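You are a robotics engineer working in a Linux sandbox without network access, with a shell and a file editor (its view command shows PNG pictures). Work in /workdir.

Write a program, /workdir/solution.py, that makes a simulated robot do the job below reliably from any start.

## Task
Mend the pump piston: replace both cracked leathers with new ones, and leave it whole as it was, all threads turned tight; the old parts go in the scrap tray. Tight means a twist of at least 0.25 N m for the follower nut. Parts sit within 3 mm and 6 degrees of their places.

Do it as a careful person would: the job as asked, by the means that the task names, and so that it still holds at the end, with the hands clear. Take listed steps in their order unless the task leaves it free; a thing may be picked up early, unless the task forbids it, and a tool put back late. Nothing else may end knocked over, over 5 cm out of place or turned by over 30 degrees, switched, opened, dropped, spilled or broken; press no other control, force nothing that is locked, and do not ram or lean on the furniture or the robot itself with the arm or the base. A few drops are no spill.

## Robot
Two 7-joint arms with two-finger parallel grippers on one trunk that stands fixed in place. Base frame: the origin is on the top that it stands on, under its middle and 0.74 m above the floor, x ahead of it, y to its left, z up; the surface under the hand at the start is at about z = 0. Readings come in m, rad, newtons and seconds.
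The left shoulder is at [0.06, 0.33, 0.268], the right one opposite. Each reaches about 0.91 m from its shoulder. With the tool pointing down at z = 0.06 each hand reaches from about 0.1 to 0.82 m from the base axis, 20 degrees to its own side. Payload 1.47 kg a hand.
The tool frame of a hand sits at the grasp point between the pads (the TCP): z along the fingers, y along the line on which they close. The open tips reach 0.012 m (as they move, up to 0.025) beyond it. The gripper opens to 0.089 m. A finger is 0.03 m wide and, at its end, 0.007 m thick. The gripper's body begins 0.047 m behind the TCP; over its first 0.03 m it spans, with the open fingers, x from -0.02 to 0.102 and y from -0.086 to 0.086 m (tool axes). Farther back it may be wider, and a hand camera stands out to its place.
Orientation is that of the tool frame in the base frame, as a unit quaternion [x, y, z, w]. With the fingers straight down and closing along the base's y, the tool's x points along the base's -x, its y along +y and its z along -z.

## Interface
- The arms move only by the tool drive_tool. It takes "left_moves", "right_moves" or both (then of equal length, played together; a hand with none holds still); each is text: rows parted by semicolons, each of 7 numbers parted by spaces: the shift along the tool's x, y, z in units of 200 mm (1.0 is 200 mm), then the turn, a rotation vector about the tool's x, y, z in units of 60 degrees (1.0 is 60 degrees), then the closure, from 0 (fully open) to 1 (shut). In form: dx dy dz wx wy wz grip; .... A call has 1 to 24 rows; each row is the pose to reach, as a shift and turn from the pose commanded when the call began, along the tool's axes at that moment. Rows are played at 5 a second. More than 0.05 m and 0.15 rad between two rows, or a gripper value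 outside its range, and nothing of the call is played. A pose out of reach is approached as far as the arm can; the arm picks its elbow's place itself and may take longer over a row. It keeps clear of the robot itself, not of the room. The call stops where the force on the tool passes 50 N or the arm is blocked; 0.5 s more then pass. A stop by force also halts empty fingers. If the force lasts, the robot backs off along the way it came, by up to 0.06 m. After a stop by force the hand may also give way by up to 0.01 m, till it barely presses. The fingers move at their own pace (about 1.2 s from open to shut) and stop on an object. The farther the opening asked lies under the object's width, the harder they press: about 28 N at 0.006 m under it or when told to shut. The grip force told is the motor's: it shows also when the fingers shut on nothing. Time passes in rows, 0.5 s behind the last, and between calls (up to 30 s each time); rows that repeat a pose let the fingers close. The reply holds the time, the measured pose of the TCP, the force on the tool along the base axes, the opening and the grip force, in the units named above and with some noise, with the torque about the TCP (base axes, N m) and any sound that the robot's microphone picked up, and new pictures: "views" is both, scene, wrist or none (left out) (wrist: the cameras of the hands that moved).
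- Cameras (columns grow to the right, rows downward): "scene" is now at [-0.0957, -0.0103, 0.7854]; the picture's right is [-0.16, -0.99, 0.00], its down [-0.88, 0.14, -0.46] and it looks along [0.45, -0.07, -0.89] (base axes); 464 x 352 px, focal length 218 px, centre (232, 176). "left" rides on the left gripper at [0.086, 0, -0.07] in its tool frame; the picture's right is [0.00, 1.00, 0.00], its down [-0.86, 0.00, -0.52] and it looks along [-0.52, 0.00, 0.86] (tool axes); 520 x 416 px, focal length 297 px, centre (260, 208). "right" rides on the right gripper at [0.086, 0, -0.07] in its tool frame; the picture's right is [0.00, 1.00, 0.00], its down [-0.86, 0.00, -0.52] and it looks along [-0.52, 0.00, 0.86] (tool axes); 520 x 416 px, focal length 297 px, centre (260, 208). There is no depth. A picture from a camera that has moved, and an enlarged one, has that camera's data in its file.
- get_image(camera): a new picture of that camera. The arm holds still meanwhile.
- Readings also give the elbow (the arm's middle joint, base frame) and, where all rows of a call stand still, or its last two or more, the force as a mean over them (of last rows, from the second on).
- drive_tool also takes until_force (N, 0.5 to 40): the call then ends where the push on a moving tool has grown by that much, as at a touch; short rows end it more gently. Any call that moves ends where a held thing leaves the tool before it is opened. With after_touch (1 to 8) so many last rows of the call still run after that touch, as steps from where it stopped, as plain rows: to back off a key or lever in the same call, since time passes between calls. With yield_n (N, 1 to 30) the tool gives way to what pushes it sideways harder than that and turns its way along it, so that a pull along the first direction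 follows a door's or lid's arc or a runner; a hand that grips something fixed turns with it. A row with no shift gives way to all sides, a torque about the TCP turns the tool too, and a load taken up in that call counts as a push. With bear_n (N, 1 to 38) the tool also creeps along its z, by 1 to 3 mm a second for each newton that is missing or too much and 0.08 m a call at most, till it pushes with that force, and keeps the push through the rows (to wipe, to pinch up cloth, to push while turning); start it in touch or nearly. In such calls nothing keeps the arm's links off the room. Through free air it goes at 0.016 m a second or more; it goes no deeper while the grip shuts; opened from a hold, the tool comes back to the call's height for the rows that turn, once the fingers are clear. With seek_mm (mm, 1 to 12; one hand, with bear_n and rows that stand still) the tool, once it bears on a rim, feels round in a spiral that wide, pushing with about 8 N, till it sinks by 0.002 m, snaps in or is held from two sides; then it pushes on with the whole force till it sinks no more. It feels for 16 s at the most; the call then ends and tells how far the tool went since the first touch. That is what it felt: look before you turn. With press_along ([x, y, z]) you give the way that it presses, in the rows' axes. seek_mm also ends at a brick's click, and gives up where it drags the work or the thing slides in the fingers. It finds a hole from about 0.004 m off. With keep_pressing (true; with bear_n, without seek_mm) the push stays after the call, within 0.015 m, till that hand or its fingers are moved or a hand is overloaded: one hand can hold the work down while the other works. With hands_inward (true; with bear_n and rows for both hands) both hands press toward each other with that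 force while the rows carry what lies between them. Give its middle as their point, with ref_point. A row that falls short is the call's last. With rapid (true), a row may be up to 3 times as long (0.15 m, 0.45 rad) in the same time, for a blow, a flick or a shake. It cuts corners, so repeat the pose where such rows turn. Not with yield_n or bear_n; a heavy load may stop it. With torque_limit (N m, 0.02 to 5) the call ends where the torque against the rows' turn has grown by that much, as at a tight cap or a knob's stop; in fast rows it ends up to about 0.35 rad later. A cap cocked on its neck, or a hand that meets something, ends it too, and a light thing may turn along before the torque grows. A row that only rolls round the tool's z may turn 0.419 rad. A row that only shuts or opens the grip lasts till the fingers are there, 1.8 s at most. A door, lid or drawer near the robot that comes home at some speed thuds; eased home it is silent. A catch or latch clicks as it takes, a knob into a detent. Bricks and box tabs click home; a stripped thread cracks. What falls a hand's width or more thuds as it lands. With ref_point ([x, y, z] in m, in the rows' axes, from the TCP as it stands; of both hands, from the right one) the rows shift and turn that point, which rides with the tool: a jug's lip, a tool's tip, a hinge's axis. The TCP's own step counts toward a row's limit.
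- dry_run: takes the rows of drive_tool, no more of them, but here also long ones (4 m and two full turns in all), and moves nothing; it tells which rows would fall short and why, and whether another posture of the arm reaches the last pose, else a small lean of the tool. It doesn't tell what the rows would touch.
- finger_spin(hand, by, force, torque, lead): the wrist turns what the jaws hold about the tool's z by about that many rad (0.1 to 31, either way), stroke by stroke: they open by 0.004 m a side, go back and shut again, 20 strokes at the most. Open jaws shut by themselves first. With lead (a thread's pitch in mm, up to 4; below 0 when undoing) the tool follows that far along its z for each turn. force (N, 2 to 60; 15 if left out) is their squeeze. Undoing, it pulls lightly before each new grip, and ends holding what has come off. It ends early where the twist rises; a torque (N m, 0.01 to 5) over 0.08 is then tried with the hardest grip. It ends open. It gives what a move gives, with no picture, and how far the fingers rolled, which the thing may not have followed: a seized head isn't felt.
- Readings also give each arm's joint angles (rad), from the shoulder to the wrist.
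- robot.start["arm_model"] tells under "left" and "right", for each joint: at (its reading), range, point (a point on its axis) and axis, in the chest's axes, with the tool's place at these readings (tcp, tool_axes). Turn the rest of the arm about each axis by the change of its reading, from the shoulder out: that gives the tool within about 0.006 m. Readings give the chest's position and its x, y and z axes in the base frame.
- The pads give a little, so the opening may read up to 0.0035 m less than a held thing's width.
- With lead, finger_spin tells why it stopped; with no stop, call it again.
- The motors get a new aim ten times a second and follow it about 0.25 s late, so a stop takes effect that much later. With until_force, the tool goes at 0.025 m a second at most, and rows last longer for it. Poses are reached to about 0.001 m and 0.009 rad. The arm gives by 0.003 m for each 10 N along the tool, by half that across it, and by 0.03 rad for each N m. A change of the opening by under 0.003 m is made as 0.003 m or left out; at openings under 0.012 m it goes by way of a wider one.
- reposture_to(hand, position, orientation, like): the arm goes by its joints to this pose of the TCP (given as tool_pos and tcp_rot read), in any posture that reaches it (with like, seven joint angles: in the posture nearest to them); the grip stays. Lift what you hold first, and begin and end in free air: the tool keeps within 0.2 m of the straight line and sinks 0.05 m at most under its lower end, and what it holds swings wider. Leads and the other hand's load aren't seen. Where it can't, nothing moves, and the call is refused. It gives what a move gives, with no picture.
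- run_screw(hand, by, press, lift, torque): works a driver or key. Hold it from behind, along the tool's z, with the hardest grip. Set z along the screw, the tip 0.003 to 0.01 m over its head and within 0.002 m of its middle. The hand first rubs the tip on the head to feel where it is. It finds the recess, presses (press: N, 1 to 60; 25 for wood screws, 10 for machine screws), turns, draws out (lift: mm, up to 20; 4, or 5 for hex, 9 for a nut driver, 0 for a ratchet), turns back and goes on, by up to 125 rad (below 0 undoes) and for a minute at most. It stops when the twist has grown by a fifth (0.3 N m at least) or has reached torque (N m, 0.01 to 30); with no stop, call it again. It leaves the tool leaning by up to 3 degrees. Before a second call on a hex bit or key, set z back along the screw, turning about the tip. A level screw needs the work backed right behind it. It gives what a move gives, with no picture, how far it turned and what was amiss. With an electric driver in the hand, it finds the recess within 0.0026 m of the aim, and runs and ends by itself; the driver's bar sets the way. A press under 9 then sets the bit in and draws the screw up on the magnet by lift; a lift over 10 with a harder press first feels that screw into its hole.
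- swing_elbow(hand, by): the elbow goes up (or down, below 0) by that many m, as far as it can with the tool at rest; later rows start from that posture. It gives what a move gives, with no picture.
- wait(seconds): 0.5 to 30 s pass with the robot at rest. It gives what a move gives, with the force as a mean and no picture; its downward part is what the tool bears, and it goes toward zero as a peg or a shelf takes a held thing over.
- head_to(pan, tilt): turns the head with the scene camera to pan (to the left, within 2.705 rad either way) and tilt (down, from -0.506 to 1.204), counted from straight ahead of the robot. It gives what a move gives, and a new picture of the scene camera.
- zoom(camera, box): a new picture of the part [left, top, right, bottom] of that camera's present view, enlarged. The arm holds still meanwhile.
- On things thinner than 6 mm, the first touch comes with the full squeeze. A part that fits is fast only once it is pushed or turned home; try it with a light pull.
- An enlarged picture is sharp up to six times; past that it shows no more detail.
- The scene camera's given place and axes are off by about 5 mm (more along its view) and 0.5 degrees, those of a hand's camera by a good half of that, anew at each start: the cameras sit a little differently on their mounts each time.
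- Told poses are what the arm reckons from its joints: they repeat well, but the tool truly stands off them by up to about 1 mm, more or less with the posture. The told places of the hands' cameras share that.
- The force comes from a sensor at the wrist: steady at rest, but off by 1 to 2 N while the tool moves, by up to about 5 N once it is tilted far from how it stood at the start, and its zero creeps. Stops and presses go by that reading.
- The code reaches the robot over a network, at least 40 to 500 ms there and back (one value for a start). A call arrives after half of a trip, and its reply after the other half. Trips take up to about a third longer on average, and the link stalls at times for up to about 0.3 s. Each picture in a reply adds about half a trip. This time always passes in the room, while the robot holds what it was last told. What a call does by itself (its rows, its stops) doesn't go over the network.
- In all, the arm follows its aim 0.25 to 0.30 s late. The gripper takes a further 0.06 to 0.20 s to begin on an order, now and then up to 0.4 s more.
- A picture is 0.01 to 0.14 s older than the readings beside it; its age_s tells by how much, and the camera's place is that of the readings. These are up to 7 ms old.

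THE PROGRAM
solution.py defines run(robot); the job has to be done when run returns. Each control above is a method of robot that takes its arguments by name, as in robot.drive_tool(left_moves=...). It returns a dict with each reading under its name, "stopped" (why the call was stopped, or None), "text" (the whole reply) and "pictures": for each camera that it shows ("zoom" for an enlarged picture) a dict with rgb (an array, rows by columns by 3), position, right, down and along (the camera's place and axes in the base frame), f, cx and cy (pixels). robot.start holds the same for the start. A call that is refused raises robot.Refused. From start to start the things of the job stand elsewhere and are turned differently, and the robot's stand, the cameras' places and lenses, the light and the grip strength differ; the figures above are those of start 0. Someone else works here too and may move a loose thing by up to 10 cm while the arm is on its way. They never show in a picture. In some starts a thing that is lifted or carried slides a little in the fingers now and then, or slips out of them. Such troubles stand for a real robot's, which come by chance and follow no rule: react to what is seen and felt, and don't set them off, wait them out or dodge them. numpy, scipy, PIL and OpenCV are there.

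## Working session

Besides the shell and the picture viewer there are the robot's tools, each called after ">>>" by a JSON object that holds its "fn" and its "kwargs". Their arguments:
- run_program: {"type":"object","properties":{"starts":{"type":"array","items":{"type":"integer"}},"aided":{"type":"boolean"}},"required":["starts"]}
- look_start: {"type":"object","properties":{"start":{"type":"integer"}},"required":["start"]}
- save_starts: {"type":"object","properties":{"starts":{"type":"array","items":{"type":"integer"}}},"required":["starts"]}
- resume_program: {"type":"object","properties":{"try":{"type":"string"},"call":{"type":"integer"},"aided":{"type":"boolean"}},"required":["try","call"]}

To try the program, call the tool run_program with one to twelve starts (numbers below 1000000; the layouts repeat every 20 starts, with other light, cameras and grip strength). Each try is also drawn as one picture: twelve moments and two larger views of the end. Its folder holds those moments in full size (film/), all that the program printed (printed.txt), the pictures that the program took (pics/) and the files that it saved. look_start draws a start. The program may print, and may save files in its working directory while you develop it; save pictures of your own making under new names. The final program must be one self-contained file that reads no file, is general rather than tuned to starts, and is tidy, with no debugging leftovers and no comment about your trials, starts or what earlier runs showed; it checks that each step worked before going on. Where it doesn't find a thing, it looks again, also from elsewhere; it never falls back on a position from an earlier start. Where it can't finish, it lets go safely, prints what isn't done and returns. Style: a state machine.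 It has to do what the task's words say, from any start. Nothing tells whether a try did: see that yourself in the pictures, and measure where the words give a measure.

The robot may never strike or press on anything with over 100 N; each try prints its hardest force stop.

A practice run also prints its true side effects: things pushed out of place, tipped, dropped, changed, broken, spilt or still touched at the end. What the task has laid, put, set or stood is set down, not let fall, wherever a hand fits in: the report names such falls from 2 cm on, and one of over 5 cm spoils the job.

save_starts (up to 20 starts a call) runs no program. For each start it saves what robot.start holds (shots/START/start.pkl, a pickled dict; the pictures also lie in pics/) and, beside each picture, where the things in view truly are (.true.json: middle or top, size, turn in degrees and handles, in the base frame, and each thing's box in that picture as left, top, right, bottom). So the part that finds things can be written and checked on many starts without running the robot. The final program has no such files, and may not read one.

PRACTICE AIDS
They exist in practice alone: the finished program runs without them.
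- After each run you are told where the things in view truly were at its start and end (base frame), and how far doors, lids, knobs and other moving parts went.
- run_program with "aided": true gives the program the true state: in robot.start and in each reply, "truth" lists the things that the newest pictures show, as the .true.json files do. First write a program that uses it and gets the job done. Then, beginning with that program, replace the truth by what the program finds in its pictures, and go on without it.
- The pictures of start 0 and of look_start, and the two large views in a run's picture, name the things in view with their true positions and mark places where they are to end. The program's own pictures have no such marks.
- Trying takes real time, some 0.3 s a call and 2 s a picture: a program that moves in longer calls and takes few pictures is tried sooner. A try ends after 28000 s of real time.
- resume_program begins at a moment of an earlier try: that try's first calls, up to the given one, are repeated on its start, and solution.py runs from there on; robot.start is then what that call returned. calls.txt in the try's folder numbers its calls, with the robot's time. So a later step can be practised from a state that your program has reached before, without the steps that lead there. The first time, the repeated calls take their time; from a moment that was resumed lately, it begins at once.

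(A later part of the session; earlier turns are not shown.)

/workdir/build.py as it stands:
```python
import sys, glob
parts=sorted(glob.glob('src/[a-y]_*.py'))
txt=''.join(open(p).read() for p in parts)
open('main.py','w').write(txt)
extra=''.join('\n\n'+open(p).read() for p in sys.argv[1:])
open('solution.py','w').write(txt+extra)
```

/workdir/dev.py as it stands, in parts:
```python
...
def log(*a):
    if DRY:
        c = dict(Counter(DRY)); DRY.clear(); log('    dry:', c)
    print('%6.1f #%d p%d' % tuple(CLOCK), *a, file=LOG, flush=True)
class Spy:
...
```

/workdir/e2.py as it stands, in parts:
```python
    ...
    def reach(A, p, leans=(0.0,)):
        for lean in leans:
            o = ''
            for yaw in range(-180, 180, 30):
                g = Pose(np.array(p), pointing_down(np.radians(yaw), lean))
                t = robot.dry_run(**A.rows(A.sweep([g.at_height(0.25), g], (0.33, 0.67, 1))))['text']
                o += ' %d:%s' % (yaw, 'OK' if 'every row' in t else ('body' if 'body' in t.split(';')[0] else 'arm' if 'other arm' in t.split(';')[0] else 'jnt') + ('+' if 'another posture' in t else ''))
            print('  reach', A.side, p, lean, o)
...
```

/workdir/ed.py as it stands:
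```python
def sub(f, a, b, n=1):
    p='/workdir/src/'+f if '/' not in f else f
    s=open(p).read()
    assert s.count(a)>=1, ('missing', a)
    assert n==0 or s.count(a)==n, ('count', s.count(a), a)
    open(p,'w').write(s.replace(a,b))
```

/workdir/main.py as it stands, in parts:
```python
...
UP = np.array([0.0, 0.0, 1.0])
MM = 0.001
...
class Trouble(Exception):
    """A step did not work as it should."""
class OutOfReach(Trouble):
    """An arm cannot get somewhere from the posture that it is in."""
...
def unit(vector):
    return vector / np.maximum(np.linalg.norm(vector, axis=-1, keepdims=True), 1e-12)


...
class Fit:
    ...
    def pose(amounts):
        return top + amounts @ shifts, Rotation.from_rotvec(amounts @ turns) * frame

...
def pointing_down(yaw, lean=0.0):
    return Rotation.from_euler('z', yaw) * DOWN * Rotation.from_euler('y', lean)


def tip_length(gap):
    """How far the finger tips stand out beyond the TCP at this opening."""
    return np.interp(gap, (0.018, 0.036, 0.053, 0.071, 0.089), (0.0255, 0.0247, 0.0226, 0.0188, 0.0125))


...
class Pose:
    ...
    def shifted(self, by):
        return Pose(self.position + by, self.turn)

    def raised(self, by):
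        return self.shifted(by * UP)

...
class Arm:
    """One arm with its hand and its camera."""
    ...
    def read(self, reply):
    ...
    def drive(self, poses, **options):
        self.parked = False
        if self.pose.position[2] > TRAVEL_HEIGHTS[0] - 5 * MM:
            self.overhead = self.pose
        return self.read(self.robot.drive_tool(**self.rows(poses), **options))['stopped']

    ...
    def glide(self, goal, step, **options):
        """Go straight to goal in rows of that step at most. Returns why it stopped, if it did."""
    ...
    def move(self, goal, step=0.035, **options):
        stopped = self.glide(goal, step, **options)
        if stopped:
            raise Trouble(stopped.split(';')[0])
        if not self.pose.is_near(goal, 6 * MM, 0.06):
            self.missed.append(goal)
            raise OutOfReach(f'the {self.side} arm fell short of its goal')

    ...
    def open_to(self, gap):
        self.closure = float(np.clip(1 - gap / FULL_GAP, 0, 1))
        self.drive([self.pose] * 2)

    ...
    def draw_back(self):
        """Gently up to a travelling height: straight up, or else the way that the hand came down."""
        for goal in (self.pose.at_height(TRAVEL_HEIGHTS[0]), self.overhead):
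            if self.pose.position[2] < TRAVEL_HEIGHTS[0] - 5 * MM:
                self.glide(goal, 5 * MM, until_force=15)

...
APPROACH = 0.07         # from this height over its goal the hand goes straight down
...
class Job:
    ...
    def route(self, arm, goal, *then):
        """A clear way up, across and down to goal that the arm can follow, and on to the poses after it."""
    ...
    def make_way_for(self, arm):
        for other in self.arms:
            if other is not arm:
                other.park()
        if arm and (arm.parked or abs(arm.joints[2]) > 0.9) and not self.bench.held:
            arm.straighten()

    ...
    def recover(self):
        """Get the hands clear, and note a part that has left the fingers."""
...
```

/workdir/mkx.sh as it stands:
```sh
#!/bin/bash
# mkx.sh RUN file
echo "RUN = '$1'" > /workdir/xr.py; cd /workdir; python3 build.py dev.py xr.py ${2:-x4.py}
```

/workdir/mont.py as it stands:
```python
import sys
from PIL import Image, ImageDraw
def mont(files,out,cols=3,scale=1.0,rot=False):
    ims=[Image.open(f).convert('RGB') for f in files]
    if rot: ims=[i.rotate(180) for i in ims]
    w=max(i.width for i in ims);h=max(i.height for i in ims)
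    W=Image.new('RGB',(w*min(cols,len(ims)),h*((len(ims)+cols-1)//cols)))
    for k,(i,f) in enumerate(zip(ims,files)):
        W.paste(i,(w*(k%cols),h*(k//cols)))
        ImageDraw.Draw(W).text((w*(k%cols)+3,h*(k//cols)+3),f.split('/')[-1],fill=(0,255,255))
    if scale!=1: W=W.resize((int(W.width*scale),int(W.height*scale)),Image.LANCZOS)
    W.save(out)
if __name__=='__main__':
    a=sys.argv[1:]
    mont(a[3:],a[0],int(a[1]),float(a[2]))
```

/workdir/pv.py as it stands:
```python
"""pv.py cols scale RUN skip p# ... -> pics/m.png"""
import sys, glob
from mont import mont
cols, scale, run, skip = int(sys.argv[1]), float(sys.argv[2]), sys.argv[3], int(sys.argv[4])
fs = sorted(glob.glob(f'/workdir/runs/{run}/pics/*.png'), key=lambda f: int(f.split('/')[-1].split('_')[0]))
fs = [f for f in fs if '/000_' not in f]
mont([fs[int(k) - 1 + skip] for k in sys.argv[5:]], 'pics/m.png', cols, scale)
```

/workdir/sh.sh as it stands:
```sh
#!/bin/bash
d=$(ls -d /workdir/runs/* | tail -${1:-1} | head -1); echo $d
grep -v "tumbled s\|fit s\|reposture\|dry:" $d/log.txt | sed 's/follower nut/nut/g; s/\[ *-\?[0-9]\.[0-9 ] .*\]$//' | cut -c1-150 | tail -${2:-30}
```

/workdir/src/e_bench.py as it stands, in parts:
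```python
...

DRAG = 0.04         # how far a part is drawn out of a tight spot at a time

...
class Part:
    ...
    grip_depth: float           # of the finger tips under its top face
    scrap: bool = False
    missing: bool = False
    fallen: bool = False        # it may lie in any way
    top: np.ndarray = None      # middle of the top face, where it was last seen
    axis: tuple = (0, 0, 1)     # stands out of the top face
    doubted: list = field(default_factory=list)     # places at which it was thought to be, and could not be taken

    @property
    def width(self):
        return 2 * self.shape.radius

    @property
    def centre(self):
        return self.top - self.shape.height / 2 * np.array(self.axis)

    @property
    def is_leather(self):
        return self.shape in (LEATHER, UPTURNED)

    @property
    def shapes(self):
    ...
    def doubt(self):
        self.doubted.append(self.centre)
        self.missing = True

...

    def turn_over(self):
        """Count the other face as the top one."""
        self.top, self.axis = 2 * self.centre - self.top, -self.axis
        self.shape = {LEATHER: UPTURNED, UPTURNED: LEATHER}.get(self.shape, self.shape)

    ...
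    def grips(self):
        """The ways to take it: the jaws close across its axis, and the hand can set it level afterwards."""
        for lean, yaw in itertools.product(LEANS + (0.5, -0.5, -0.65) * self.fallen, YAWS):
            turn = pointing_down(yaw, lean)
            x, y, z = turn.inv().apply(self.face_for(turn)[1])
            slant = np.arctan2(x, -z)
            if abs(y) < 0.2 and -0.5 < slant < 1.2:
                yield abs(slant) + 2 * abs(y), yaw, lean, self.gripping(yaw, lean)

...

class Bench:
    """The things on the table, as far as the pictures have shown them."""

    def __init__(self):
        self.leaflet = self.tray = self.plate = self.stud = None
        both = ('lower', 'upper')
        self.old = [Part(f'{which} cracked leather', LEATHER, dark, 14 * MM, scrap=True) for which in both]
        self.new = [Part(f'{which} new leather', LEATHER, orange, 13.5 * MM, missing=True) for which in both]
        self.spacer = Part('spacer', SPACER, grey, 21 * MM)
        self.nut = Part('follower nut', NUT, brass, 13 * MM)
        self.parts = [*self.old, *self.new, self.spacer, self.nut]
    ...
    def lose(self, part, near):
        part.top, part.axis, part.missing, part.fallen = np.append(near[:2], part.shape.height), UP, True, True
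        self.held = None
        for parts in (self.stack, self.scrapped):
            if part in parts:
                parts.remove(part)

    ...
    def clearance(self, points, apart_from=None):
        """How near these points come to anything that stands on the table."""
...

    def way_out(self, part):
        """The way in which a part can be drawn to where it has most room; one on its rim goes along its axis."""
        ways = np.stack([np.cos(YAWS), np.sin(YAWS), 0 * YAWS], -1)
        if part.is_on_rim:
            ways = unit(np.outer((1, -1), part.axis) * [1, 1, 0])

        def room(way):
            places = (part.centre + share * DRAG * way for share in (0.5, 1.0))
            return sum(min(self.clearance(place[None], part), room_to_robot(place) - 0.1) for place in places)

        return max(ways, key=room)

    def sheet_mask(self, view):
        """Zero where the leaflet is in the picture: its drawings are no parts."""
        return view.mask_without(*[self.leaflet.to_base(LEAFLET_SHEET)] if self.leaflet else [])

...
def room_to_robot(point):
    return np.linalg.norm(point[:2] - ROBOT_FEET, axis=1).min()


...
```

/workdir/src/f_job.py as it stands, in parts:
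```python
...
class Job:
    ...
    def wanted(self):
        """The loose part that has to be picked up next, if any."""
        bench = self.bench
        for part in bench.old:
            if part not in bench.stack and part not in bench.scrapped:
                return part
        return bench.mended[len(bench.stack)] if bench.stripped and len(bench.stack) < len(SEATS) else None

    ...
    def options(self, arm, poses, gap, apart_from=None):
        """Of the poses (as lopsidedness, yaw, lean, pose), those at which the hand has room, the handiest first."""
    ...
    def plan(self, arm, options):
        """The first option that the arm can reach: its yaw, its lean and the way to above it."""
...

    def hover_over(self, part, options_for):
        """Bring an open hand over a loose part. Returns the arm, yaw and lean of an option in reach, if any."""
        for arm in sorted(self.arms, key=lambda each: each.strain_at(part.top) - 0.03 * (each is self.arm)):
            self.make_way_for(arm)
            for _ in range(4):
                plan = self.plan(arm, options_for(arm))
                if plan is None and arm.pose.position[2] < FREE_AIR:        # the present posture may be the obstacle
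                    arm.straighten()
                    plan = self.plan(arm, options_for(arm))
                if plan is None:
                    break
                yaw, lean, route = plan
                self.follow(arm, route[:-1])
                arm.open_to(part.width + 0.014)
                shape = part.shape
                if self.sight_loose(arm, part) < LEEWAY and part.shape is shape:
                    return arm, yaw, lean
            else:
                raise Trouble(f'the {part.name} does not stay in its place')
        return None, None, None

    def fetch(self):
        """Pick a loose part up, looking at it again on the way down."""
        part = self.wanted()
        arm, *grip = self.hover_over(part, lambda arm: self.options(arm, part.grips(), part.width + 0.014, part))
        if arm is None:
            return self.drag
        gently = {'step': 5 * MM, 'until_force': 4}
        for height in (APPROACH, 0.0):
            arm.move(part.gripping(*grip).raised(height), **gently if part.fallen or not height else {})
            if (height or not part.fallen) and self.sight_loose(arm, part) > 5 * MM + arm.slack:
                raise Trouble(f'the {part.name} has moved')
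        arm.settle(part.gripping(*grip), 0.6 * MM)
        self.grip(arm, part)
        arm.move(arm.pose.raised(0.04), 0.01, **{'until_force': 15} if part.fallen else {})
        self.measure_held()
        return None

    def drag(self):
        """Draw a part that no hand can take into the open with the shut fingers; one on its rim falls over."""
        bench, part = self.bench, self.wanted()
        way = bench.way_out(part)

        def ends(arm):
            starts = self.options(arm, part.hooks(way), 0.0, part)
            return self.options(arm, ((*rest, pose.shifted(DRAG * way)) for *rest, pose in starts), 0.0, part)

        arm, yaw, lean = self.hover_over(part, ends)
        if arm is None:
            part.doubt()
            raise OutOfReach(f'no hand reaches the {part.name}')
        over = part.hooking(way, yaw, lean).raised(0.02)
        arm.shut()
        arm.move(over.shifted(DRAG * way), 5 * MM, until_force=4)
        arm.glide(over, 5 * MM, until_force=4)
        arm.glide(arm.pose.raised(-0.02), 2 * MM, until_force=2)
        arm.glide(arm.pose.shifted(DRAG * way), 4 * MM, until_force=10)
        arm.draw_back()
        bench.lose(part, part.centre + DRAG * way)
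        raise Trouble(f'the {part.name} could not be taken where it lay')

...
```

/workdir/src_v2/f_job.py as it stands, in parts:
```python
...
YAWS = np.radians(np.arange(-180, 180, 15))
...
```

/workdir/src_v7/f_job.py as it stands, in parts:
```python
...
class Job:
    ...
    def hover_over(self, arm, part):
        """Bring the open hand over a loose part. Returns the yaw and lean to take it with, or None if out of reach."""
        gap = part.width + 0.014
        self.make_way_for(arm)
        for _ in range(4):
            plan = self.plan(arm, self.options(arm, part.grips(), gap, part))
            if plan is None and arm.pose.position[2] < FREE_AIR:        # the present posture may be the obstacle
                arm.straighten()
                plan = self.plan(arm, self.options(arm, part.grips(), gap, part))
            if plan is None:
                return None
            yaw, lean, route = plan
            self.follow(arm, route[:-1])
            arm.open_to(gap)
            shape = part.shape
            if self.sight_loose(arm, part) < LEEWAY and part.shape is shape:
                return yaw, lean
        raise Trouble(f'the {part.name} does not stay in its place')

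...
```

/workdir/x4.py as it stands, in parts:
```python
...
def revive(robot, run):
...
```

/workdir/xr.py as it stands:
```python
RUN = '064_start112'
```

```bash
cd /workdir && ./sh.sh 1 50; grep -n "until_force\|stopped" runs/070_start112/calls.txt | cut -c1-60 | head -5; grep -v dry_run runs/070_start112/calls.txt | sed -n 70,100p | cut -c1-50,300-
```

```text
/workdir/runs/070_start112
 208.9 #47 p0 STATE recover nut 
 234.2 #49 p0 STATE search nut 
 239.8 #56 p1    sight_on_piston False [ 0.2141 -0.0899  0.016 ]
 239.8 #57 p2    find_tumbled False at [ 0.2299 -0.06    0.147 ] 
 249.1 #63 p4    find_tumbled True at [ 0.1184 -0.2642  0.014 ] [ 0.118  -0.2653  0.008 ] axis [0. 0. 1.] 
 249.1 #63 p4 STATE fetch nut 
 261.2 #332 p4    plan None
 357.7 #589 p4    plan None
 357.7 #589 p4 STATE drag nut 
 449.8 #595 p4    plan left yaw -135 lean -0.5 via [[0.251, 0.32, 0.549], [0.146, -0.238, 0.22], [0.146, -0.238, 0.11]]
 458.3 #600 p6    find_tumbled True at [ 0.118  -0.2653  0.008 ] [ 0.1164 -0.2665  0.008 ] axis [0. 0. 1.] 
 476.5 #605 p6     drive_tool stopped in row 10 (left hand): TOUCH
 488.4 #608 p6   TROUBLE the nut could not be taken where it lay ['drag']
 488.4 #608 p6 STATE recover nut 
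 490.4 #609 p6 STATE search nut 
 509.5 #620 p8    find_tumbled True at [ 0.118 -0.264  0.014] [ 0.118  -0.2645  0.008 ] axis [0. 0. 1.] 
 509.5 #620 p8 STATE fetch nut 
 521.5 #889 p8    plan None
 617.9 #1148 p8    plan None
 617.9 #1148 p8 STATE drag nut 
 711.7 #1154 p8    plan left yaw -135 lean -0.5 via [[0.25, 0.32, 0.549], [0.146, -0.237, 0.22], [0.146, -0.237, 0.11]]
 719.9 #1159 p10    find_tumbled True at [ 0.118  -0.2645  0.008 ] [ 0.1165 -0.2666  0.008 ] axis [0. 0. 1.] 
 737.4 #1164 p10     drive_tool stopped in row 10 (left hand): TOUCH
 749.4 #1167 p10   TROUBLE the nut could not be taken where it lay ['drag']
 749.4 #1167 p10 STATE recover nut 
 751.4 #1168 p10 STATE search nut 
 770.5 #1179 p12    find_tumbled True at [ 0.1184 -0.2639  0.014 ] [ 0.1182 -0.2649  0.008 ] axis [0. 0. 1.] 
 770.5 #1179 p12 STATE fetch nut 
 782.3 #1448 p12    plan None
 878.8 #1705 p12    plan None
 878.8 #1705 p12 STATE drag nut 
 970.9 #1711 p12    plan left yaw -135 lean -0.5 via [[0.251, 0.319, 0.55], [0.146, -0.237, 0.22], [0.146, -0.237, 0.11]]
 979.1 #1716 p14    find_tumbled True at [ 0.1182 -0.2649  0.008 ] [ 0.117  -0.2666  0.008 ] axis [0. 0. 1.] 
 996.6 #1721 p14     drive_tool stopped in row 10 (left hand): TOUCH
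1008.5 #1724 p14   TROUBLE the nut could not be taken where it lay ['drag']
1008.5 #1724 p14 STATE recover nut 
1010.8 #1725 p14 STATE search nut 
1029.9 #1736 p16    find_tumbled True at [ 0.1183 -0.2646  0.014 ] [ 0.1184 -0.2647  0.008 ] axis [0. 0. 1.] 
1029.9 #1736 p16 STATE fetch nut 
1041.9 #2005 p16    plan None
1138.2 #2262 p16    plan None
1138.2 #2262 p16 STATE drag nut 
1230.0 #2268 p16    plan left yaw -135 lean -0.5 via [[0.251, 0.32, 0.55], [0.146, -0.237, 0.22], [0.146, -0.237, 0.11]]
1238.3 #2273 p18    find_tumbled True at [ 0.1184 -0.2647  0.008 ] [ 0.1171 -0.2667  0.008 ] axis [0. 0. 1.] 
1255.6 #2278 p18     drive_tool stopped in row 10 (left hand): TOUCH
1267.6 #2281 p18   TROUBLE the nut could not be taken where it lay ['drag']
1267.6 #2281 p18 END
79 258.9 s drive_tool
80 261.2 s reposture_to
345 351.1 s drive_tool
346 352.1 s drive_tool
347 354.4 s reposture_to
348 355.4 s drive_tool
349 357.7 s reposture_to
602 443.2 s drive_tool
603 444.2 s drive_tool
604 446.5 s reposture_to
605 447.5 s drive_tool
606 449.8 s reposture_to
608 455.4 s drive_tool
609 456.5 s drive_tool
610 458.3 s drive_tool
611 458.7 s get_image
612 459.2 s zoom
613 463.4 s drive_tool
614 468.7 s drive_tool
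615 471.7 s drive_tool
616 473.6 s drive_tool
617 476.5 s drive_tool
618 479.5 s drive_tool
619 484.7 s drive_tool
620 488.4 s drive_tool
621 490.4 s drive_tool
622 492.5 s drive_tool
623 494.3 s drive_tool
624 498.6 s drive_tool
625 502.0 s reposture_to
626 503.1 s drive_tool
```

```bash
cd /workdir && ls runs/070_start112/film runs/070_start112/pics | head -50; sed -n '/^6[01][0-9] /p' runs/070_start112/calls.txt | head -30; cat dev.py | head -80
```

```text
runs/070_start112/film:
00_225s.png
01_263s.png
02_307s.png
03_359s.png
04_419s.png
05_494s.png
06_609s.png
07_712s.png
08_831s.png
09_971s.png
10_1135s.png
11_1268s.png

runs/070_start112/pics:
073_right.json
073_right.png
074_left.json
074_left.png
084_zoom.json
084_zoom.png
085_zoom.json
085_zoom.png
090_right.json
090_right.png
091_zoom.json
091_zoom.png
1207_left.json
1207_left.png
1208_zoom.json
1208_zoom.png
1228_right.json
1228_right.png
1229_zoom.json
1229_zoom.png
1770_left.json
1770_left.png
1771_zoom.json
1771_zoom.png
1791_right.json
1791_right.png
1792_zoom.json
1792_zoom.png
2331_left.json
2331_left.png
2332_zoom.json
2332_zoom.png
639_left.json
639_left.png
640_zoom.json
600 441.8 s dry_run
601 442.1 s dry_run
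602 443.2 s drive_tool
603 444.2 s drive_tool
604 446.5 s reposture_to
605 447.5 s drive_tool
606 449.8 s reposture_to
607 450.2 s dry_run
608 455.4 s drive_tool
609 456.5 s drive_tool
610 458.3 s drive_tool
611 458.7 s get_image
612 459.2 s zoom
613 463.4 s drive_tool
614 468.7 s drive_tool
615 471.7 s drive_tool
616 473.6 s drive_tool
617 476.5 s drive_tool
618 479.5 s drive_tool
619 484.7 s drive_tool
# ---- development log (not part of the final program)
import functools, traceback, time
np.set_printoptions(precision=4, suppress=True, linewidth=220)
LOG = open('log.txt', 'w')
CLOCK = [0.0, 0, 0]
DRY = []
def log(*a):
    if DRY:
        c = dict(Counter(DRY)); DRY.clear(); log('    dry:', c)
    print('%6.1f #%d p%d' % tuple(CLOCK), *a, file=LOG, flush=True)
class Spy:
    def __init__(s, robot): s._r = robot; s.start = robot.start; s.Refused = robot.Refused
    def __getattr__(s, name):
        fn = getattr(s._r, name)
        def call(**kw):
            r = fn(**kw); CLOCK[1] += 1; CLOCK[2] += len(r.get('pictures') or {})
            CLOCK[0] = r.get('clock', CLOCK[0])
            if name == 'dry_run':
                if 'every row' not in r['text']:
                    DRY.append(r['text'].split('(row')[-1].split(';')[0].split(': ')[-1][:30])
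            elif r.get('stopped') or name == 'finger_spin' or 'sound' in r['text']:
                keys = ('clock', 'left_', 'right_', 'chest', 'head', 'right joints', 'left joints')
                log('   ', name, ' | '.join(l for l in r['text'].split('\n') if not l.startswith(keys)).replace('the force on the tool changed by as much as was asked', 'TOUCH').split('; the commanded pose')[0][:260])
            return r
        return call
import pickle
class Saver(pickle.Pickler):
    def persistent_id(s, o):
        if isinstance(o, Spy): return 'robot'
        n = getattr(o, '__name__', None) if callable(o) else None
        if n and globals().get(n) is o and getattr(o, '__module__', None) == Pose.__module__: return n
class Loader(pickle.Unpickler):
    def persistent_load(s, n): return s.robot if n == 'robot' else globals()[n]
def save_state(job):
    for a in job.arms: a.lens.logs = a.lens.colour = None
    with open('state_%d.pkl' % CLOCK[1], 'wb') as f: Saver(f).dump((job, list(CLOCK)))
def load_state(robot, run, call):
    with open('/workdir/runs/%s/state_%d.pkl' % (run, call), 'rb') as f:
        l = Loader(f); l.robot = Spy(robot); job, clock = l.load()
    CLOCK[0], CLOCK[1] = clock[:2]
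    job.__dict__.setdefault('crooked', False)
    for a in job.arms: a.lens.fingers = []; a.__dict__.setdefault('slack', 0.0 if a.mount_error.any() else 0.006)
    for p in job.bench.parts:
        p.__dict__.setdefault('doubted', [])
        p.shape = next(s for s in (LEATHER, UPTURNED, SPACER, NUT) if s.outer == p.shape.outer)
    return job
def wrap_method(cls, name, after=None, before=False):
    fn = getattr(cls, name)
    @functools.wraps(fn)
    def w(self, *a, **k):
        if before: save_state(self)
        if before: log('STATE', name, self.bench.held.name if self.bench.held else (self.wanted().name if self.wanted() else ''), *[np.round(a.joints, 1) for a in self.arms if not a.parked])
        try: r = fn(self, *a, **k)
        except Trouble as t:
            if before: log('  TROUBLE', t, [l.name for l in traceback.extract_tb(t.__traceback__) if l.name != 'w'])
            raise
        if after: log('  ', name, after(self, r, *a))
        return r
    setattr(cls, name, w)
def pl(p): return None if p is None else '(%.3f %.3f %.0f s%.2f)' % (p.x, p.y, np.degrees(p.yaw), p.score)
AFTER = dict(
    survey=lambda s, r: f'leaf {pl(s.bench.leaflet)} tray {pl(s.bench.tray)} plate {pl(s.bench.plate)} new {[p.top for p in s.bench.new]} {s.arm.side} {s.home_yaw}',
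    calibrate=lambda s, r: f'{s.arm.mount_error * 1000} stud {s.bench.stud}')
for n in ('survey calibrate unscrew pull_off lay_aside scrap fetch thread_on tighten inspect recover regroup search turn_over drag').split():
    if hasattr(Job, n): wrap_method(Job, n, AFTER.get(n), True)
wrap_method(Job, 'measure_held', lambda s, r: 'CROOKED' if s.crooked else f'{s.held_top * 1000} tilt {np.degrees(s.held_axis[0]):.1f} base {s.holder.pose.to_base(s.held_top)} gap {s.holder.gap} F {s.holder.force}')
wrap_method(Job, 'plan', lambda s, r, *a: r and f'{a[0].side} yaw {np.degrees(r[0]):.0f} lean {r[1]} via {[np.round(p.position, 3).tolist() for p in r[2]]}')
wrap_method(Job, 'sight_on_piston', lambda s, r, *a: f'{r} {a[0].top}')
wrap_method(Bench, 'find_level', lambda s, r, *a: f'{a[1].name} {r} {a[1].top}')
wrap_method(Bench, 'find_tumbled', lambda s, r, *a: f'{r} at {a[2]} ' + (f'{a[1].centre} axis {np.round(a[1].axis, 2)} {"UPTURNED" * (a[1].shape is UPTURNED)}' if r else ''))
wrap_method(Bench, 'is_in_tray', lambda s, r, *a: f'{r} {green(a[0].sample(a[0].colour, disc(a[1].top, 0.022))).mean():.2f}')
wrap_method(Bench, 'find_tray', lambda s, r, *a: f'{r} {pl(s.tray)}')
wrap_method(Arm, 'reposture', lambda s, r, *a: f'{s.side} {np.round(s.joints, 1)}')
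_fit = fit_ring
def fit_ring(view, shape, top, axis, freedoms):
    f = _fit(view, shape, top, axis, freedoms)
    if 2 < len(freedoms) < 5 or freedoms[0][2] > 0.004: log('      fit s%.2f' % f.support, 'd', np.round((f.top - top) * 1000, 2), 'col', np.round(np.median(f.colour, 0), 2))
    return f
_tumbled = fit_tumbled
def fit_tumbled(view, shapes, centre, tinted):
```

```bash
cd /workdir && cat > x5.py <<'E'
def run(robot):
    robot = Spy(robot)
    arm = Arm.__new__(Arm); arm.robot = robot; arm.side = 'left'; arm.outward = 1
    arm.read(robot.start); arm.closure = 1.0; arm.overhead = arm.pose
    log(arm.pose.position, arm.pose.yaw, arm.pose.slant, arm.force, arm.gap)
    robot.get_image(camera='left')
    robot.zoom(camera='left', box=[180, 150, 340, 310])
    robot.head_to(pan=-0.8, tilt=1.2)
    way = unit(np.array([0.7, 0.7, 0]))
    for k in range(3):
        start = arm.pose
        r = arm.drive([start.shifted(way * 0.003 * (i + 1)) for i in range(4)])
        log(r, arm.pose.position, arm.force)
        robot.zoom(camera='left', box=[180, 150, 340, 310])
E
python3 build.py dev.py x5.py
```

```text
(no output)
```

>>> {"fn": "resume_program", "kwargs": {"try": "070_start112", "call": 617, "aided": true}}

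```text
start 112: the program ran to its end; ended at 486 s after 9 calls; force stops 0; side effects: none; picture: runs/071_start112/film.png
truly, at the start (base frame, m): spacer ring middle [0.23, -0.06, 0.117], turned -90.0 degrees; new leather middle [0.341, -0.115, 0.008], turned -136.0 degrees; new leather middle [0.186, 0.091, 0.008], turned -129.0 degrees; follower nut middle [0.23, -0.06, 0.143], turned -90.0 degrees; cracked leather middle [0.23, -0.06, 0.096], turned -90.0 degrees; cracked leather middle [0.23, -0.06, 0.127], turned -90.0 degrees; scrap tray top [0.24, -0.31, 0.004], turned -93.0 degrees; leaflet middle [0.531, -0.015, 0.133], turned -92.0 degrees; scrap tray middle [0.24, -0.31, 0.014], turned -93.0 degrees
truly, at the end (base frame, m): new leather middle [0.341, -0.115, 0.008], turned -136.0 degrees; follower nut middle [0.119, -0.263, 0.008], turned -132.0 degrees; scrap tray top [0.24, -0.31, 0.004], turned -93.0 degrees; scrap tray middle [0.24, -0.31, 0.014], turned -93.0 degrees; leaflet middle [0.531, -0.015, 0.133], turned -92.0 degrees
```

```bash
cd /workdir && cat runs/071_start112/log.txt; ls runs/071_start112/pics; python3 pv.py 3 0.8 071_start112 0 1 2 3 4 5 6
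```

```text
   0.0 #0 p0 [ 0.1301 -0.2534  0.0448] -2.3575703680960336 [-0.0005 -0.4987 -0.    ] [-0.3  1.1  0.5] 0.0
 481.1 #4 p3 None [ 0.1383 -0.2451  0.0447] [-0.7  0.9  0.3]
 483.3 #6 p4 None [ 0.1472 -0.2357  0.0445] [-0.2  0.8  0. ]
 485.4 #8 p5 None [ 0.1551 -0.2273  0.0441] [-0.1  0.8  0.3]
648_left.json
648_left.png
649_zoom.json
649_zoom.png
650_scene.json
650_scene.png
652_zoom.json
652_zoom.png
654_zoom.json
654_zoom.png
656_zoom.json
656_zoom.png
```

View /workdir/pics/m.png

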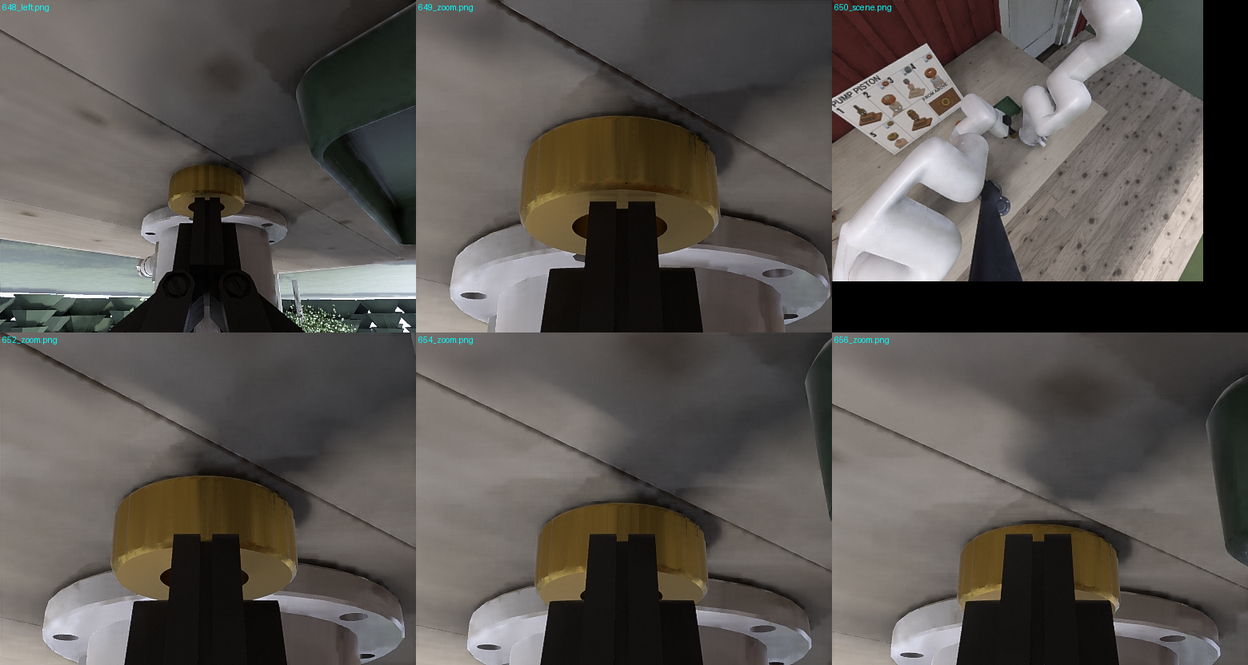

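```bash
cd /workdir && python3 - <<'E'
from ed import sub
sub('e_bench.py', "LEANS + (0.5, -0.5, -0.65) * self.fallen", "LEANS + (0.5, -0.5, -0.65, 0.8) * self.fallen")
sub('e_bench.py', "-0.5 < slant < 1.2", "-0.55 < slant < 1.2")
E
./mkx.sh 064_start112
```

```text
(no output)
```

>>> {"fn": "resume_program", "kwargs": {"try": "064_start112", "call": 57, "aided": true}}

```text
start 112: the program ran to its end; ended at 1592 s after 3116 calls; force stops 0; side effects: piston nut is still touched; picture: runs/072_start112/film.png
truly, at the start (base frame, m): spacer ring middle [0.23, -0.06, 0.117], turned -90.0 degrees; new leather middle [0.341, -0.115, 0.008], turned -136.0 degrees; new leather middle [0.186, 0.091, 0.008], turned -129.0 degrees; follower nut middle [0.23, -0.06, 0.143], turned -90.0 degrees; cracked leather middle [0.23, -0.06, 0.096], turned -90.0 degrees; cracked leather middle [0.23, -0.06, 0.127], turned -90.0 degrees; scrap tray top [0.24, -0.31, 0.004], turned -93.0 degrees; leaflet middle [0.531, -0.015, 0.133], turned -92.0 degrees; scrap tray middle [0.24, -0.31, 0.014], turned -93.0 degrees
truly, at the end (base frame, m): new leather middle [0.341, -0.115, 0.008], turned -136.0 degrees; new leather middle [0.186, 0.091, 0.008], turned -129.0 degrees; follower nut middle [0.118, -0.264, 0.015], turned -132.0 degrees; cracked leather middle [0.23, -0.06, 0.127], turned -90.0 degrees; scrap tray top [0.24, -0.31, 0.004], turned -93.0 degrees; scrap tray middle [0.24, -0.31, 0.014], turned -93.0 degrees
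fetch: it gets no nearer
drag: the left arm fell short of its goal
drag: the follower nut could not be taken where it lay
fetch: the left arm fell short of its goal
drag: the left arm fell short of its goal
fetch: the left arm fell short of its goal
```

```bash
cd /workdir && ./sh.sh 1 40; grep "dry:" $(ls -d runs/* | tail -1)/log.txt | head
```

```text
/workdir/runs/072_start112
 690.1 #1401 p14    plan None
 814.2 #1748 p14    plan None
 814.2 #1748 p14 STATE drag nut 
 936.8 #1758 p14    plan left yaw 15 lean 0.5 via [[0.25, 0.32, 0.55], [0.143, -0.237, 0.22], [0.143, -0.237, 0.11]]
 945.0 #1762 p16    find_tumbled True at [ 0.1157 -0.2655  0.008 ] [ 0.122  -0.2617  0.008 ] axis [0. 0. 1.] 
 945.0 #1764 p16    plan left yaw -120 lean -0.5 via [[0.143, -0.238, 0.22], [0.3, -0.236, 0.22], [0.15, -0.234, 0.22], [0.15, -0.234, 0.11]]
 961.9 #1770 p18    find_tumbled True at [ 0.122  -0.2617  0.008 ] [ 0.1175 -0.2665  0.008 ] axis [0. 0. 1.] 
 961.9 #1771 p18    plan left yaw -120 lean -0.5 via [[0.15, -0.234, 0.22], [0.145, -0.239, 0.22], [0.145, -0.239, 0.11]]
 966.9 #1775 p20    find_tumbled True at [ 0.1175 -0.2665  0.008 ] [ 0.1177 -0.2665  0.008 ] axis [0. 0. 1.] 
 984.8 #1780 p20     drive_tool stopped in row 10 (left hand): TOUCH
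 996.9 #1783 p20   TROUBLE the nut could not be taken where it lay ['drag']
 996.9 #1783 p20 STATE recover nut 
 999.1 #1784 p20 STATE search nut 
1019.6 #1795 p22    find_tumbled True at [ 0.1178 -0.2649  0.014 ] [ 0.1178 -0.2649  0.008 ] axis [0. 0. 1.] 
1019.6 #1795 p22 STATE fetch nut 
1031.7 #2075 p22    plan left yaw -120 lean -0.5 via [[0.25, 0.32, 0.55], [0.121, -0.259, 0.22], [0.121, -0.259, 0.101]]
1132.5 #2080 p24    find_tumbled True at [ 0.1178 -0.2649  0.008 ] [ 0.1179 -0.2667  0.008 ] axis [0. 0. 1.] 
1139.8 #2084 p24   TROUBLE the left arm fell short of its goal ['fetch', 'move']
1139.8 #2084 p24 STATE regroup nut 
1139.8 #2084 p24 STATE recover nut 
1151.0 #2090 p24 STATE fetch nut 
1153.7 #2428 p24    plan None
1277.8 #2664 p24    plan right yaw -135 lean -0.5 via [[0.25, -0.32, 0.55], [0.123, -0.262, 0.22], [0.123, -0.262, 0.101]]
1361.0 #2668 p26    find_tumbled True at [ 0.1179 -0.2667  0.008 ] [ 0.1426 -0.2547  0.0211] axis [ 0.76 -0.65  0.04] 
1361.0 #2678 p26    plan None
1372.8 #2691 p26    plan None
1372.8 #2691 p26 STATE drag nut 
1384.7 #2737 p26    plan left yaw 15 lean 0.8 via [[0.25, 0.32, 0.55], [0.168, -0.268, 0.22], [0.168, -0.268, 0.133]]
1405.4 #2741 p28    find_tumbled True at [ 0.1426 -0.2547  0.0211] [ 0.1217 -0.2621  0.008 ] axis [0. 0. 1.] 
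1405.4 #2806 p28    plan left yaw 30 lean 0.8 via [[0.17, -0.266, 0.22], [0.159, -0.284, 0.22], [0.159, -0.284, 0.109]]
1432.1 #2810 p30    find_tumbled True at [ 0.1217 -0.2621  0.008 ] [ 0.1213 -0.2615  0.008 ] axis [0. 0. 1.] 
1444.3 #2813 p30   TROUBLE the left arm fell short of its goal ['drag', 'move']
1444.3 #2813 p30 STATE regroup nut 
1444.3 #2813 p30 STATE recover nut 
1460.8 #2819 p30 STATE fetch nut 
1460.8 #3144 p30    plan left yaw 60 lean 0.8 via [[0.251, -0.285, 0.4], [0.126, -0.253, 0.22], [0.126, -0.253, 0.1]]
1573.2 #3148 p32    find_tumbled True at [ 0.1213 -0.2615  0.008 ] [ 0.1199 -0.2604  0.008 ] axis [0. 0. 1.] 
1582.6 #3152 p34    find_tumbled True at [ 0.1199 -0.2604  0.008 ] [ 0.1201 -0.2611  0.008 ] axis [0. 0. 1.] 
1592.2 #3155 p34   TROUBLE the left arm fell short of its goal ['fetch', 'move']
1592.2 #3155 p34 END
 260.1 #351 p4     dry: {'the arm would meet the other a': 270, "the arm would meet the robot's": 12}
 389.5 #709 p6     dry: {"the arm would meet the robot's": 18, 'the arm would meet the other a': 210, 'the arm is stretched': 92, 'joint 3 at its end (1 is at th': 12, 'joint 5 at its end (1 is at th': 4}
 514.1 #937 p6     dry: {"the arm would meet the robot's": 222}
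 596.1 #957 p8     dry: {"the arm would meet the robot's": 16}
 610.2 #976 p8     dry: {"the arm would meet the robot's": 16}
 624.0 #996 p8     dry: {"the arm would meet the robot's": 10, 'the arm would meet the other a': 4}
 635.9 #1017 p10     dry: {"the arm would meet the robot's": 4, 'the arm is stretched': 9, 'the arm would meet the other a': 3}
 647.1 #1050 p12     dry: {'the arm would meet the other a': 12, 'the arm is stretched': 11, "the arm would meet the robot's": 5}
 690.1 #1401 p14     dry: {"the arm would meet the robot's": 14, 'the arm would meet the other a': 131, 'the arm is stretched': 155, 'joint 5 at its end (1 is at th': 19, 'joint 3 at its end (1 is at th': 17}
 814.2 #1748 p14     dry: {"the arm would meet the robot's": 339, 'joint 2, 4 at its end (1 is at': 2, 'joint 4 at its end (1 is at th': 1}
```

```bash
cd /workdir && ./sh.sh 1 200 | head -40; grep -n "stopped\|fell" runs/072_start112/log.txt | cut -c1-250 | head -20
```

```text
/workdir/runs/072_start112
 208.9 #47 p0 STATE recover nut 
 234.2 #49 p0 STATE search nut 
 239.8 #56 p1    sight_on_piston False [ 0.2141 -0.0899  0.016 ]
 239.8 #57 p2    find_tumbled False at [ 0.2299 -0.06    0.147 ] 
 248.7 #63 p4    find_tumbled True at [ 0.1195 -0.2626  0.014 ] [ 0.118  -0.2654  0.008 ] axis [0. 0. 1.] 
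 248.7 #63 p4 STATE fetch nut 
 260.1 #351 p4    plan left yaw -120 lean -0.5 via [[0.251, 0.32, 0.55], [0.121, -0.26, 0.22], [0.121, -0.26, 0.101]]
 364.7 #356 p6    find_tumbled True at [ 0.118  -0.2654  0.008 ] [ 0.1174 -0.2667  0.008 ] axis [0. 0. 1.] 
 379.8 #368 p6   TROUBLE it gets no nearer ['fetch', 'move']
 379.8 #368 p6 STATE recover nut 
 381.3 #369 p6 STATE fetch nut 
 389.5 #709 p6    plan None
 514.1 #937 p6    plan right yaw -120 lean -0.5 via [[0.25, -0.321, 0.55], [0.121, -0.261, 0.22], [0.121, -0.261, 0.101]]
 596.1 #941 p8    find_tumbled True at [ 0.1174 -0.2667  0.008 ] [ 0.1388 -0.2505  0.0211] axis [ 0.9  -0.44  0.05] 
 596.1 #957 p8    plan None
 610.2 #976 p8    plan None
 610.2 #976 p8 STATE drag nut 
 624.0 #996 p8    plan left yaw -165 lean -0.5 via [[0.25, 0.32, 0.55], [0.159, -0.261, 0.22], [0.159, -0.261, 0.134]]
 635.9 #1000 p10    find_tumbled True at [ 0.1388 -0.2505  0.0211] [ 0.1267 -0.2617  0.0249] axis [0. 0. 1.] 
 635.9 #1017 p10    plan left yaw -150 lean -0.5 via [[0.161, -0.262, 0.222], [0.162, -0.28, 0.22], [0.162, -0.28, 0.126]]
 647.1 #1021 p12    find_tumbled True at [ 0.1267 -0.2617  0.0249] [ 0.1156 -0.2654  0.008 ] axis [0. 0. 1.] 
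 647.1 #1050 p12    plan left yaw -150 lean -0.5 via [[0.161, -0.279, 0.22], [0.151, -0.283, 0.22], [0.151, -0.283, 0.11]]
 661.8 #1054 p14    find_tumbled True at [ 0.1156 -0.2654  0.008 ] [ 0.1157 -0.2655  0.008 ] axis [0. 0. 1.] 
 673.2 #1057 p14   TROUBLE the left arm fell short of its goal ['drag', 'move']
 673.2 #1057 p14 STATE regroup nut 
 673.2 #1057 p14 STATE recover nut 
 687.4 #1063 p14 STATE fetch nut 
 690.1 #1401 p14    plan None
 814.2 #1748 p14    plan None
 814.2 #1748 p14 STATE drag nut 
 936.8 #1758 p14    plan left yaw 15 lean 0.5 via [[0.25, 0.32, 0.55], [0.143, -0.237, 0.22], [0.143, -0.237, 0.11]]
 945.0 #1762 p16    find_tumbled True at [ 0.1157 -0.2655  0.008 ] [ 0.122  -0.2617  0.008 ] axis [0. 0. 1.] 
 945.0 #1764 p16    plan left yaw -120 lean -0.5 via [[0.143, -0.238, 0.22], [0.3, -0.236, 0.22], [0.15, -0.234, 0.22], [0.15, -0.234, 0.11]]
 961.9 #1770 p18    find_tumbled True at [ 0.122  -0.2617  0.008 ] [ 0.1175 -0.2665  0.008 ] axis [0. 0. 1.] 
 961.9 #1771 p18    plan left yaw -120 lean -0.5 via [[0.15, -0.234, 0.22], [0.145, -0.239, 0.22], [0.145, -0.239, 0.11]]
 966.9 #1775 p20    find_tumbled True at [ 0.1175 -0.2665  0.008 ] [ 0.1177 -0.2665  0.008 ] axis [0. 0. 1.] 
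 984.8 #1780 p20     drive_tool stopped in row 10 (left hand): TOUCH
 996.9 #1783 p20   TROUBLE the nut could not be taken where it lay ['drag']
 996.9 #1783 p20 STATE recover nut 
49: 673.2 #1057 p14   TROUBLE the left arm fell short of its goal ['drag', 'move']
75: 984.8 #1780 p20     drive_tool stopped in row 10 (left hand): TOUCH
90:1139.8 #2084 p24   TROUBLE the left arm fell short of its goal ['fetch', 'move']
120:1444.3 #2813 p30   TROUBLE the left arm fell short of its goal ['drag', 'move']
131:1592.2 #3155 p34   TROUBLE the left arm fell short of its goal ['fetch', 'move']
```

```bash
cd /workdir && python3 - <<'E'
from ed import sub
import re
sub('e_bench.py', "LEANS + (0.5, -0.5, -0.65, 0.8) * self.fallen", "LEANS + (0.5, -0.5, -0.65) * self.fallen")
sub('e_bench.py', "-0.55 < slant < 1.2", "-0.5 < slant < 1.2")
t = open('src/e_bench.py').read()
a, b = t.index("    @property\n    def is_on_rim"), t.index("\n\nclass Bench:")
t = t[:a] + '''    def nudging(self, way, yaw, lean):
        """The pose at which the shut fingers stand behind it: low if it lies flat, high if it is on its rim."""
        turn, radius, along = pointing_down(yaw, lean), self.shape.radius, abs(way @ self.axis)
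        behind = self.shape.height / 2 * along + radius * np.sqrt(1 - along ** 2) + 14 * MM
        corner = self.centre + (0.65 * radius if self.is_on_rim else -3 * MM) * UP - behind * way
        return Pose(corner - turn.apply([-0.015 * np.sign(lean), 0, tip_length(0.0)]), turn)
''' + t[b:]
t = t.replace('''    @property
    def shapes(self):''', '''    @property
    def is_on_rim(self):
        return abs(self.axis[2]) < 0.6

    @property
    def shapes(self):''')
a, b = t.index("    def way_out(self, part):"), t.index("    def sheet_mask")
t = t[:a] + '''    def way_out(self, part, yaw):
        """Of the two ways across a hand at that yaw, the one that gives a part more room, and that room."""
        def room(way):
            places = (part.centre + share * NUDGE * way for share in (0.5, 1.0))
            return np.mean([min(self.clearance(place[None], part), room_to_robot(place) - 0.1) for place in places])

        way = max((pointing_down(yaw).apply([0, side, 0]) for side in (1, -1)), key=room)
        return way, room(way)

    def nudges(self, part):
        """The ways to push a part into the open with the side of the fingers; one on its rim goes along its axis."""
        for yaw in YAWS:
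            way, room = self.way_out(part, yaw)
            if not part.is_on_rim or abs(way @ part.axis) > 0.7:
                for lean in (0.5, -0.5, 0.8):
                    yield 0.1 * abs(lean) - 20 * room, yaw, lean, part.nudging(way, yaw, lean)

''' + t[b:]
t = t.replace("DRAG = 0.04         # how far a part is drawn out of a tight spot at a time", "NUDGE = 0.05        # how far the fingers go to push a part out of a tight spot")
open('src/e_bench.py', 'w').write(t)
t = open('src/f_job.py').read()
a, b = t.index("    def drag(self):"), t.index("    def turn_over(self):")
t = t[:a] + '''    def nudge(self):
        """Push a part that no hand can take into the open with the shut fingers; one on its rim falls over."""
        bench, part = self.bench, self.wanted()
        arm, yaw, lean = self.hover_over(part, lambda arm: self.options(arm, bench.nudges(part), 0.0, part), 0.0)
        if arm is None:
            part.doubt()
            raise OutOfReach(f'no hand reaches the {part.name}')
        way, _ = bench.way_out(part, yaw)
        arm.move(part.nudging(way, yaw, lean), 5 * MM, until_force=4)
        arm.glide(arm.pose.shifted(NUDGE * way), 4 * MM, until_force=6)
        arm.draw_back()
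        bench.lose(part, part.centre + 0.8 * NUDGE * way)
        raise Trouble(f'the {part.name} could not be taken where it lay')

''' + t[b:]
t = t.replace("return self.drag", "return self.nudge")
t = t.replace("def hover_over(self, part, options_for):", "def hover_over(self, part, ways, gap):")
t = t.replace('"""Bring an open hand over a loose part. Returns the arm, yaw and lean of an option in reach, if any."""', '"""Bring a hand over a loose part. Returns the arm, yaw and lean of one of the ways, if any is in reach."""')
t = t.replace("self.plan(arm, options_for(arm))", "self.plan(arm, self.options(arm, ways(part), gap, part))")
t = t.replace("                arm.open_to(part.width + 0.014)\n                shape = part.shape", "                arm.open_to(gap)\n                shape = part.shape")
t = t.replace("self.hover_over(part, lambda arm: self.options(arm, part.grips(), part.width + 0.014, part))", "self.hover_over(part, Part.grips, part.width + 0.014)")
t = t.replace("self.hover_over(part, lambda arm: self.options(arm, bench.nudges(part), 0.0, part), 0.0)", "self.hover_over(part, bench.nudges, 0.0)")
open('src/f_job.py', 'w').write(t)
E
sed -i 's/turn_over drag/turn_over nudge/' dev.py
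./mkx.sh 064_start112
```

```text
(no output)
```

>>> {"fn": "resume_program", "kwargs": {"try": "064_start112", "call": 57, "aided": true}}

```text
start 112: the program ran to its end; ended at 1033 s after 1726 calls; force stops 0; side effects: none; picture: runs/073_start112/film.png
truly, at the start (base frame, m): spacer ring middle [0.23, -0.06, 0.117], turned -90.0 degrees; new leather middle [0.341, -0.115, 0.008], turned -136.0 degrees; new leather middle [0.186, 0.091, 0.008], turned -129.0 degrees; follower nut middle [0.23, -0.06, 0.143], turned -90.0 degrees; cracked leather middle [0.23, -0.06, 0.096], turned -90.0 degrees; cracked leather middle [0.23, -0.06, 0.127], turned -90.0 degrees; scrap tray top [0.24, -0.31, 0.004], turned -93.0 degrees; leaflet middle [0.531, -0.015, 0.133], turned -92.0 degrees; scrap tray middle [0.24, -0.31, 0.014], turned -93.0 degrees
truly, at the end (base frame, m): spacer ring middle [0.23, -0.06, 0.118], turned -90.0 degrees; new leather middle [0.341, -0.115, 0.008], turned -136.0 degrees; new leather middle [0.186, 0.091, 0.008], turned -129.0 degrees; follower nut middle [0.118, -0.263, 0.008], turned -132.0 degrees; cracked leather middle [0.23, -0.06, 0.096], turned -90.0 degrees; cracked leather middle [0.23, -0.06, 0.127], turned -90.0 degrees; scrap tray top [0.24, -0.31, 0.004], turned -93.0 degrees
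nudge: no hand reaches the follower nut
nudge: no hand reaches the follower nut
search: the follower nut is not found
search: the follower nut is not found
search: the follower nut is not found
search: the follower nut is not found
```

```bash
cd /workdir && ./sh.sh 1 40
```

```text
/workdir/runs/073_start112
 208.9 #47 p0 STATE recover nut 
 234.2 #49 p0 STATE search nut 
 239.8 #56 p1    sight_on_piston False [ 0.2141 -0.0899  0.016 ]
 239.8 #57 p2    find_tumbled False at [ 0.2299 -0.06    0.147 ] 
 249.0 #63 p4    find_tumbled True at [ 0.1183 -0.2641  0.014 ] [ 0.118  -0.2654  0.008 ] axis [0. 0. 1.] 
 249.0 #63 p4 STATE fetch nut 
 261.0 #332 p4    plan None
 357.2 #589 p4    plan None
 357.2 #589 p4 STATE nudge nut 
 449.0 #720 p4    plan None
 499.3 #835 p4    plan None
 499.3 #835 p4   TROUBLE no hand reaches the nut ['nudge']
 499.3 #835 p4 STATE regroup nut 
 499.3 #835 p4 STATE recover nut 
 539.8 #838 p4 STATE search nut 
 544.0 #843 p6    find_tumbled True at [ 0.1178 -0.265   0.014 ] [ 0.1175 -0.2647  0.008 ] axis [0. 0. 1.] 
 544.0 #843 p6 STATE fetch nut 
 556.2 #1112 p6    plan None
 653.1 #1371 p6    plan None
 653.1 #1371 p6 STATE nudge nut 
 746.6 #1502 p6    plan None
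 796.9 #1615 p6    plan None
 796.9 #1615 p6   TROUBLE no hand reaches the nut ['nudge']
 796.9 #1615 p6 STATE regroup nut 
 796.9 #1615 p6 STATE recover nut 
 836.6 #1618 p6 STATE search nut 
 879.9 #1654 p17   TROUBLE the nut is not found ['search']
 879.9 #1654 p17 STATE recover nut 
 881.8 #1655 p17 STATE search nut 
 930.6 #1693 p28   TROUBLE the nut is not found ['search']
 930.6 #1693 p28 STATE recover nut 
 932.5 #1694 p28 STATE search nut 
 981.2 #1732 p39   TROUBLE the nut is not found ['search']
 981.2 #1732 p39 STATE recover nut 
 983.1 #1733 p39 STATE search nut 
1031.9 #1771 p50   TROUBLE the nut is not found ['search']
1031.9 #1771 p50 END
```

```bash
cd /workdir && grep "dry:" runs/073_start112/log.txt | head -4; cat > x6.py <<'E'
exec_x4 = run
def run(robot):
    job = revive(robot, RUN)
    bench, nut = job.bench, job.bench.nut
    job.recover()
    bench.lose(nut, np.array([0.118, -0.2654, 0])); nut.missing = False
    arm = job.arms[1]
    job.make_way_for(arm)
    alls = list(bench.nudges(nut))
    opts = job.options(arm, alls, 0.0, nut)
    log(len(alls), len(opts))
    for cost, yaw, lean, pose in opts:
        way, room = bench.way_out(nut, yaw)
        r = job.route(arm, pose.raised(APPROACH), pose)
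        r2 = job.route(arm, pose.raised(APPROACH), pose, pose.shifted(NUDGE * way))
        r3 = job.plan(arm, [(cost, yaw, lean, pose)])
        log('%.2f %.0f %.1f' % (cost, np.degrees(yaw), lean), way, '%.3f' % room, pose.position, bool(r), bool(r2), bool(r3))
E
python3 build.py dev.py xr.py x4.py x6.py
```

```text
 261.0 #332 p4     dry: {'the arm would meet the other a': 256, "the arm would meet the robot's": 8}
 357.2 #589 p4     dry: {"the arm would meet the robot's": 250, 'joint 2 at its end (1 is at th': 1, 'joint 2, 4 at its end (1 is at': 1}
 449.0 #720 p4     dry: {'the arm would meet the other a': 116, "the arm would meet the robot's": 7, 'the arm is stretched': 2, 'joint 1 at its end (1 is at th': 1}
 499.3 #835 p4     dry: {"the arm would meet the robot's": 104, 'joint 2, 4 at its end (1 is at': 3, 'joint 2 at its end (1 is at th': 2, 'joint 4 at its end (1 is at th': 1}
```

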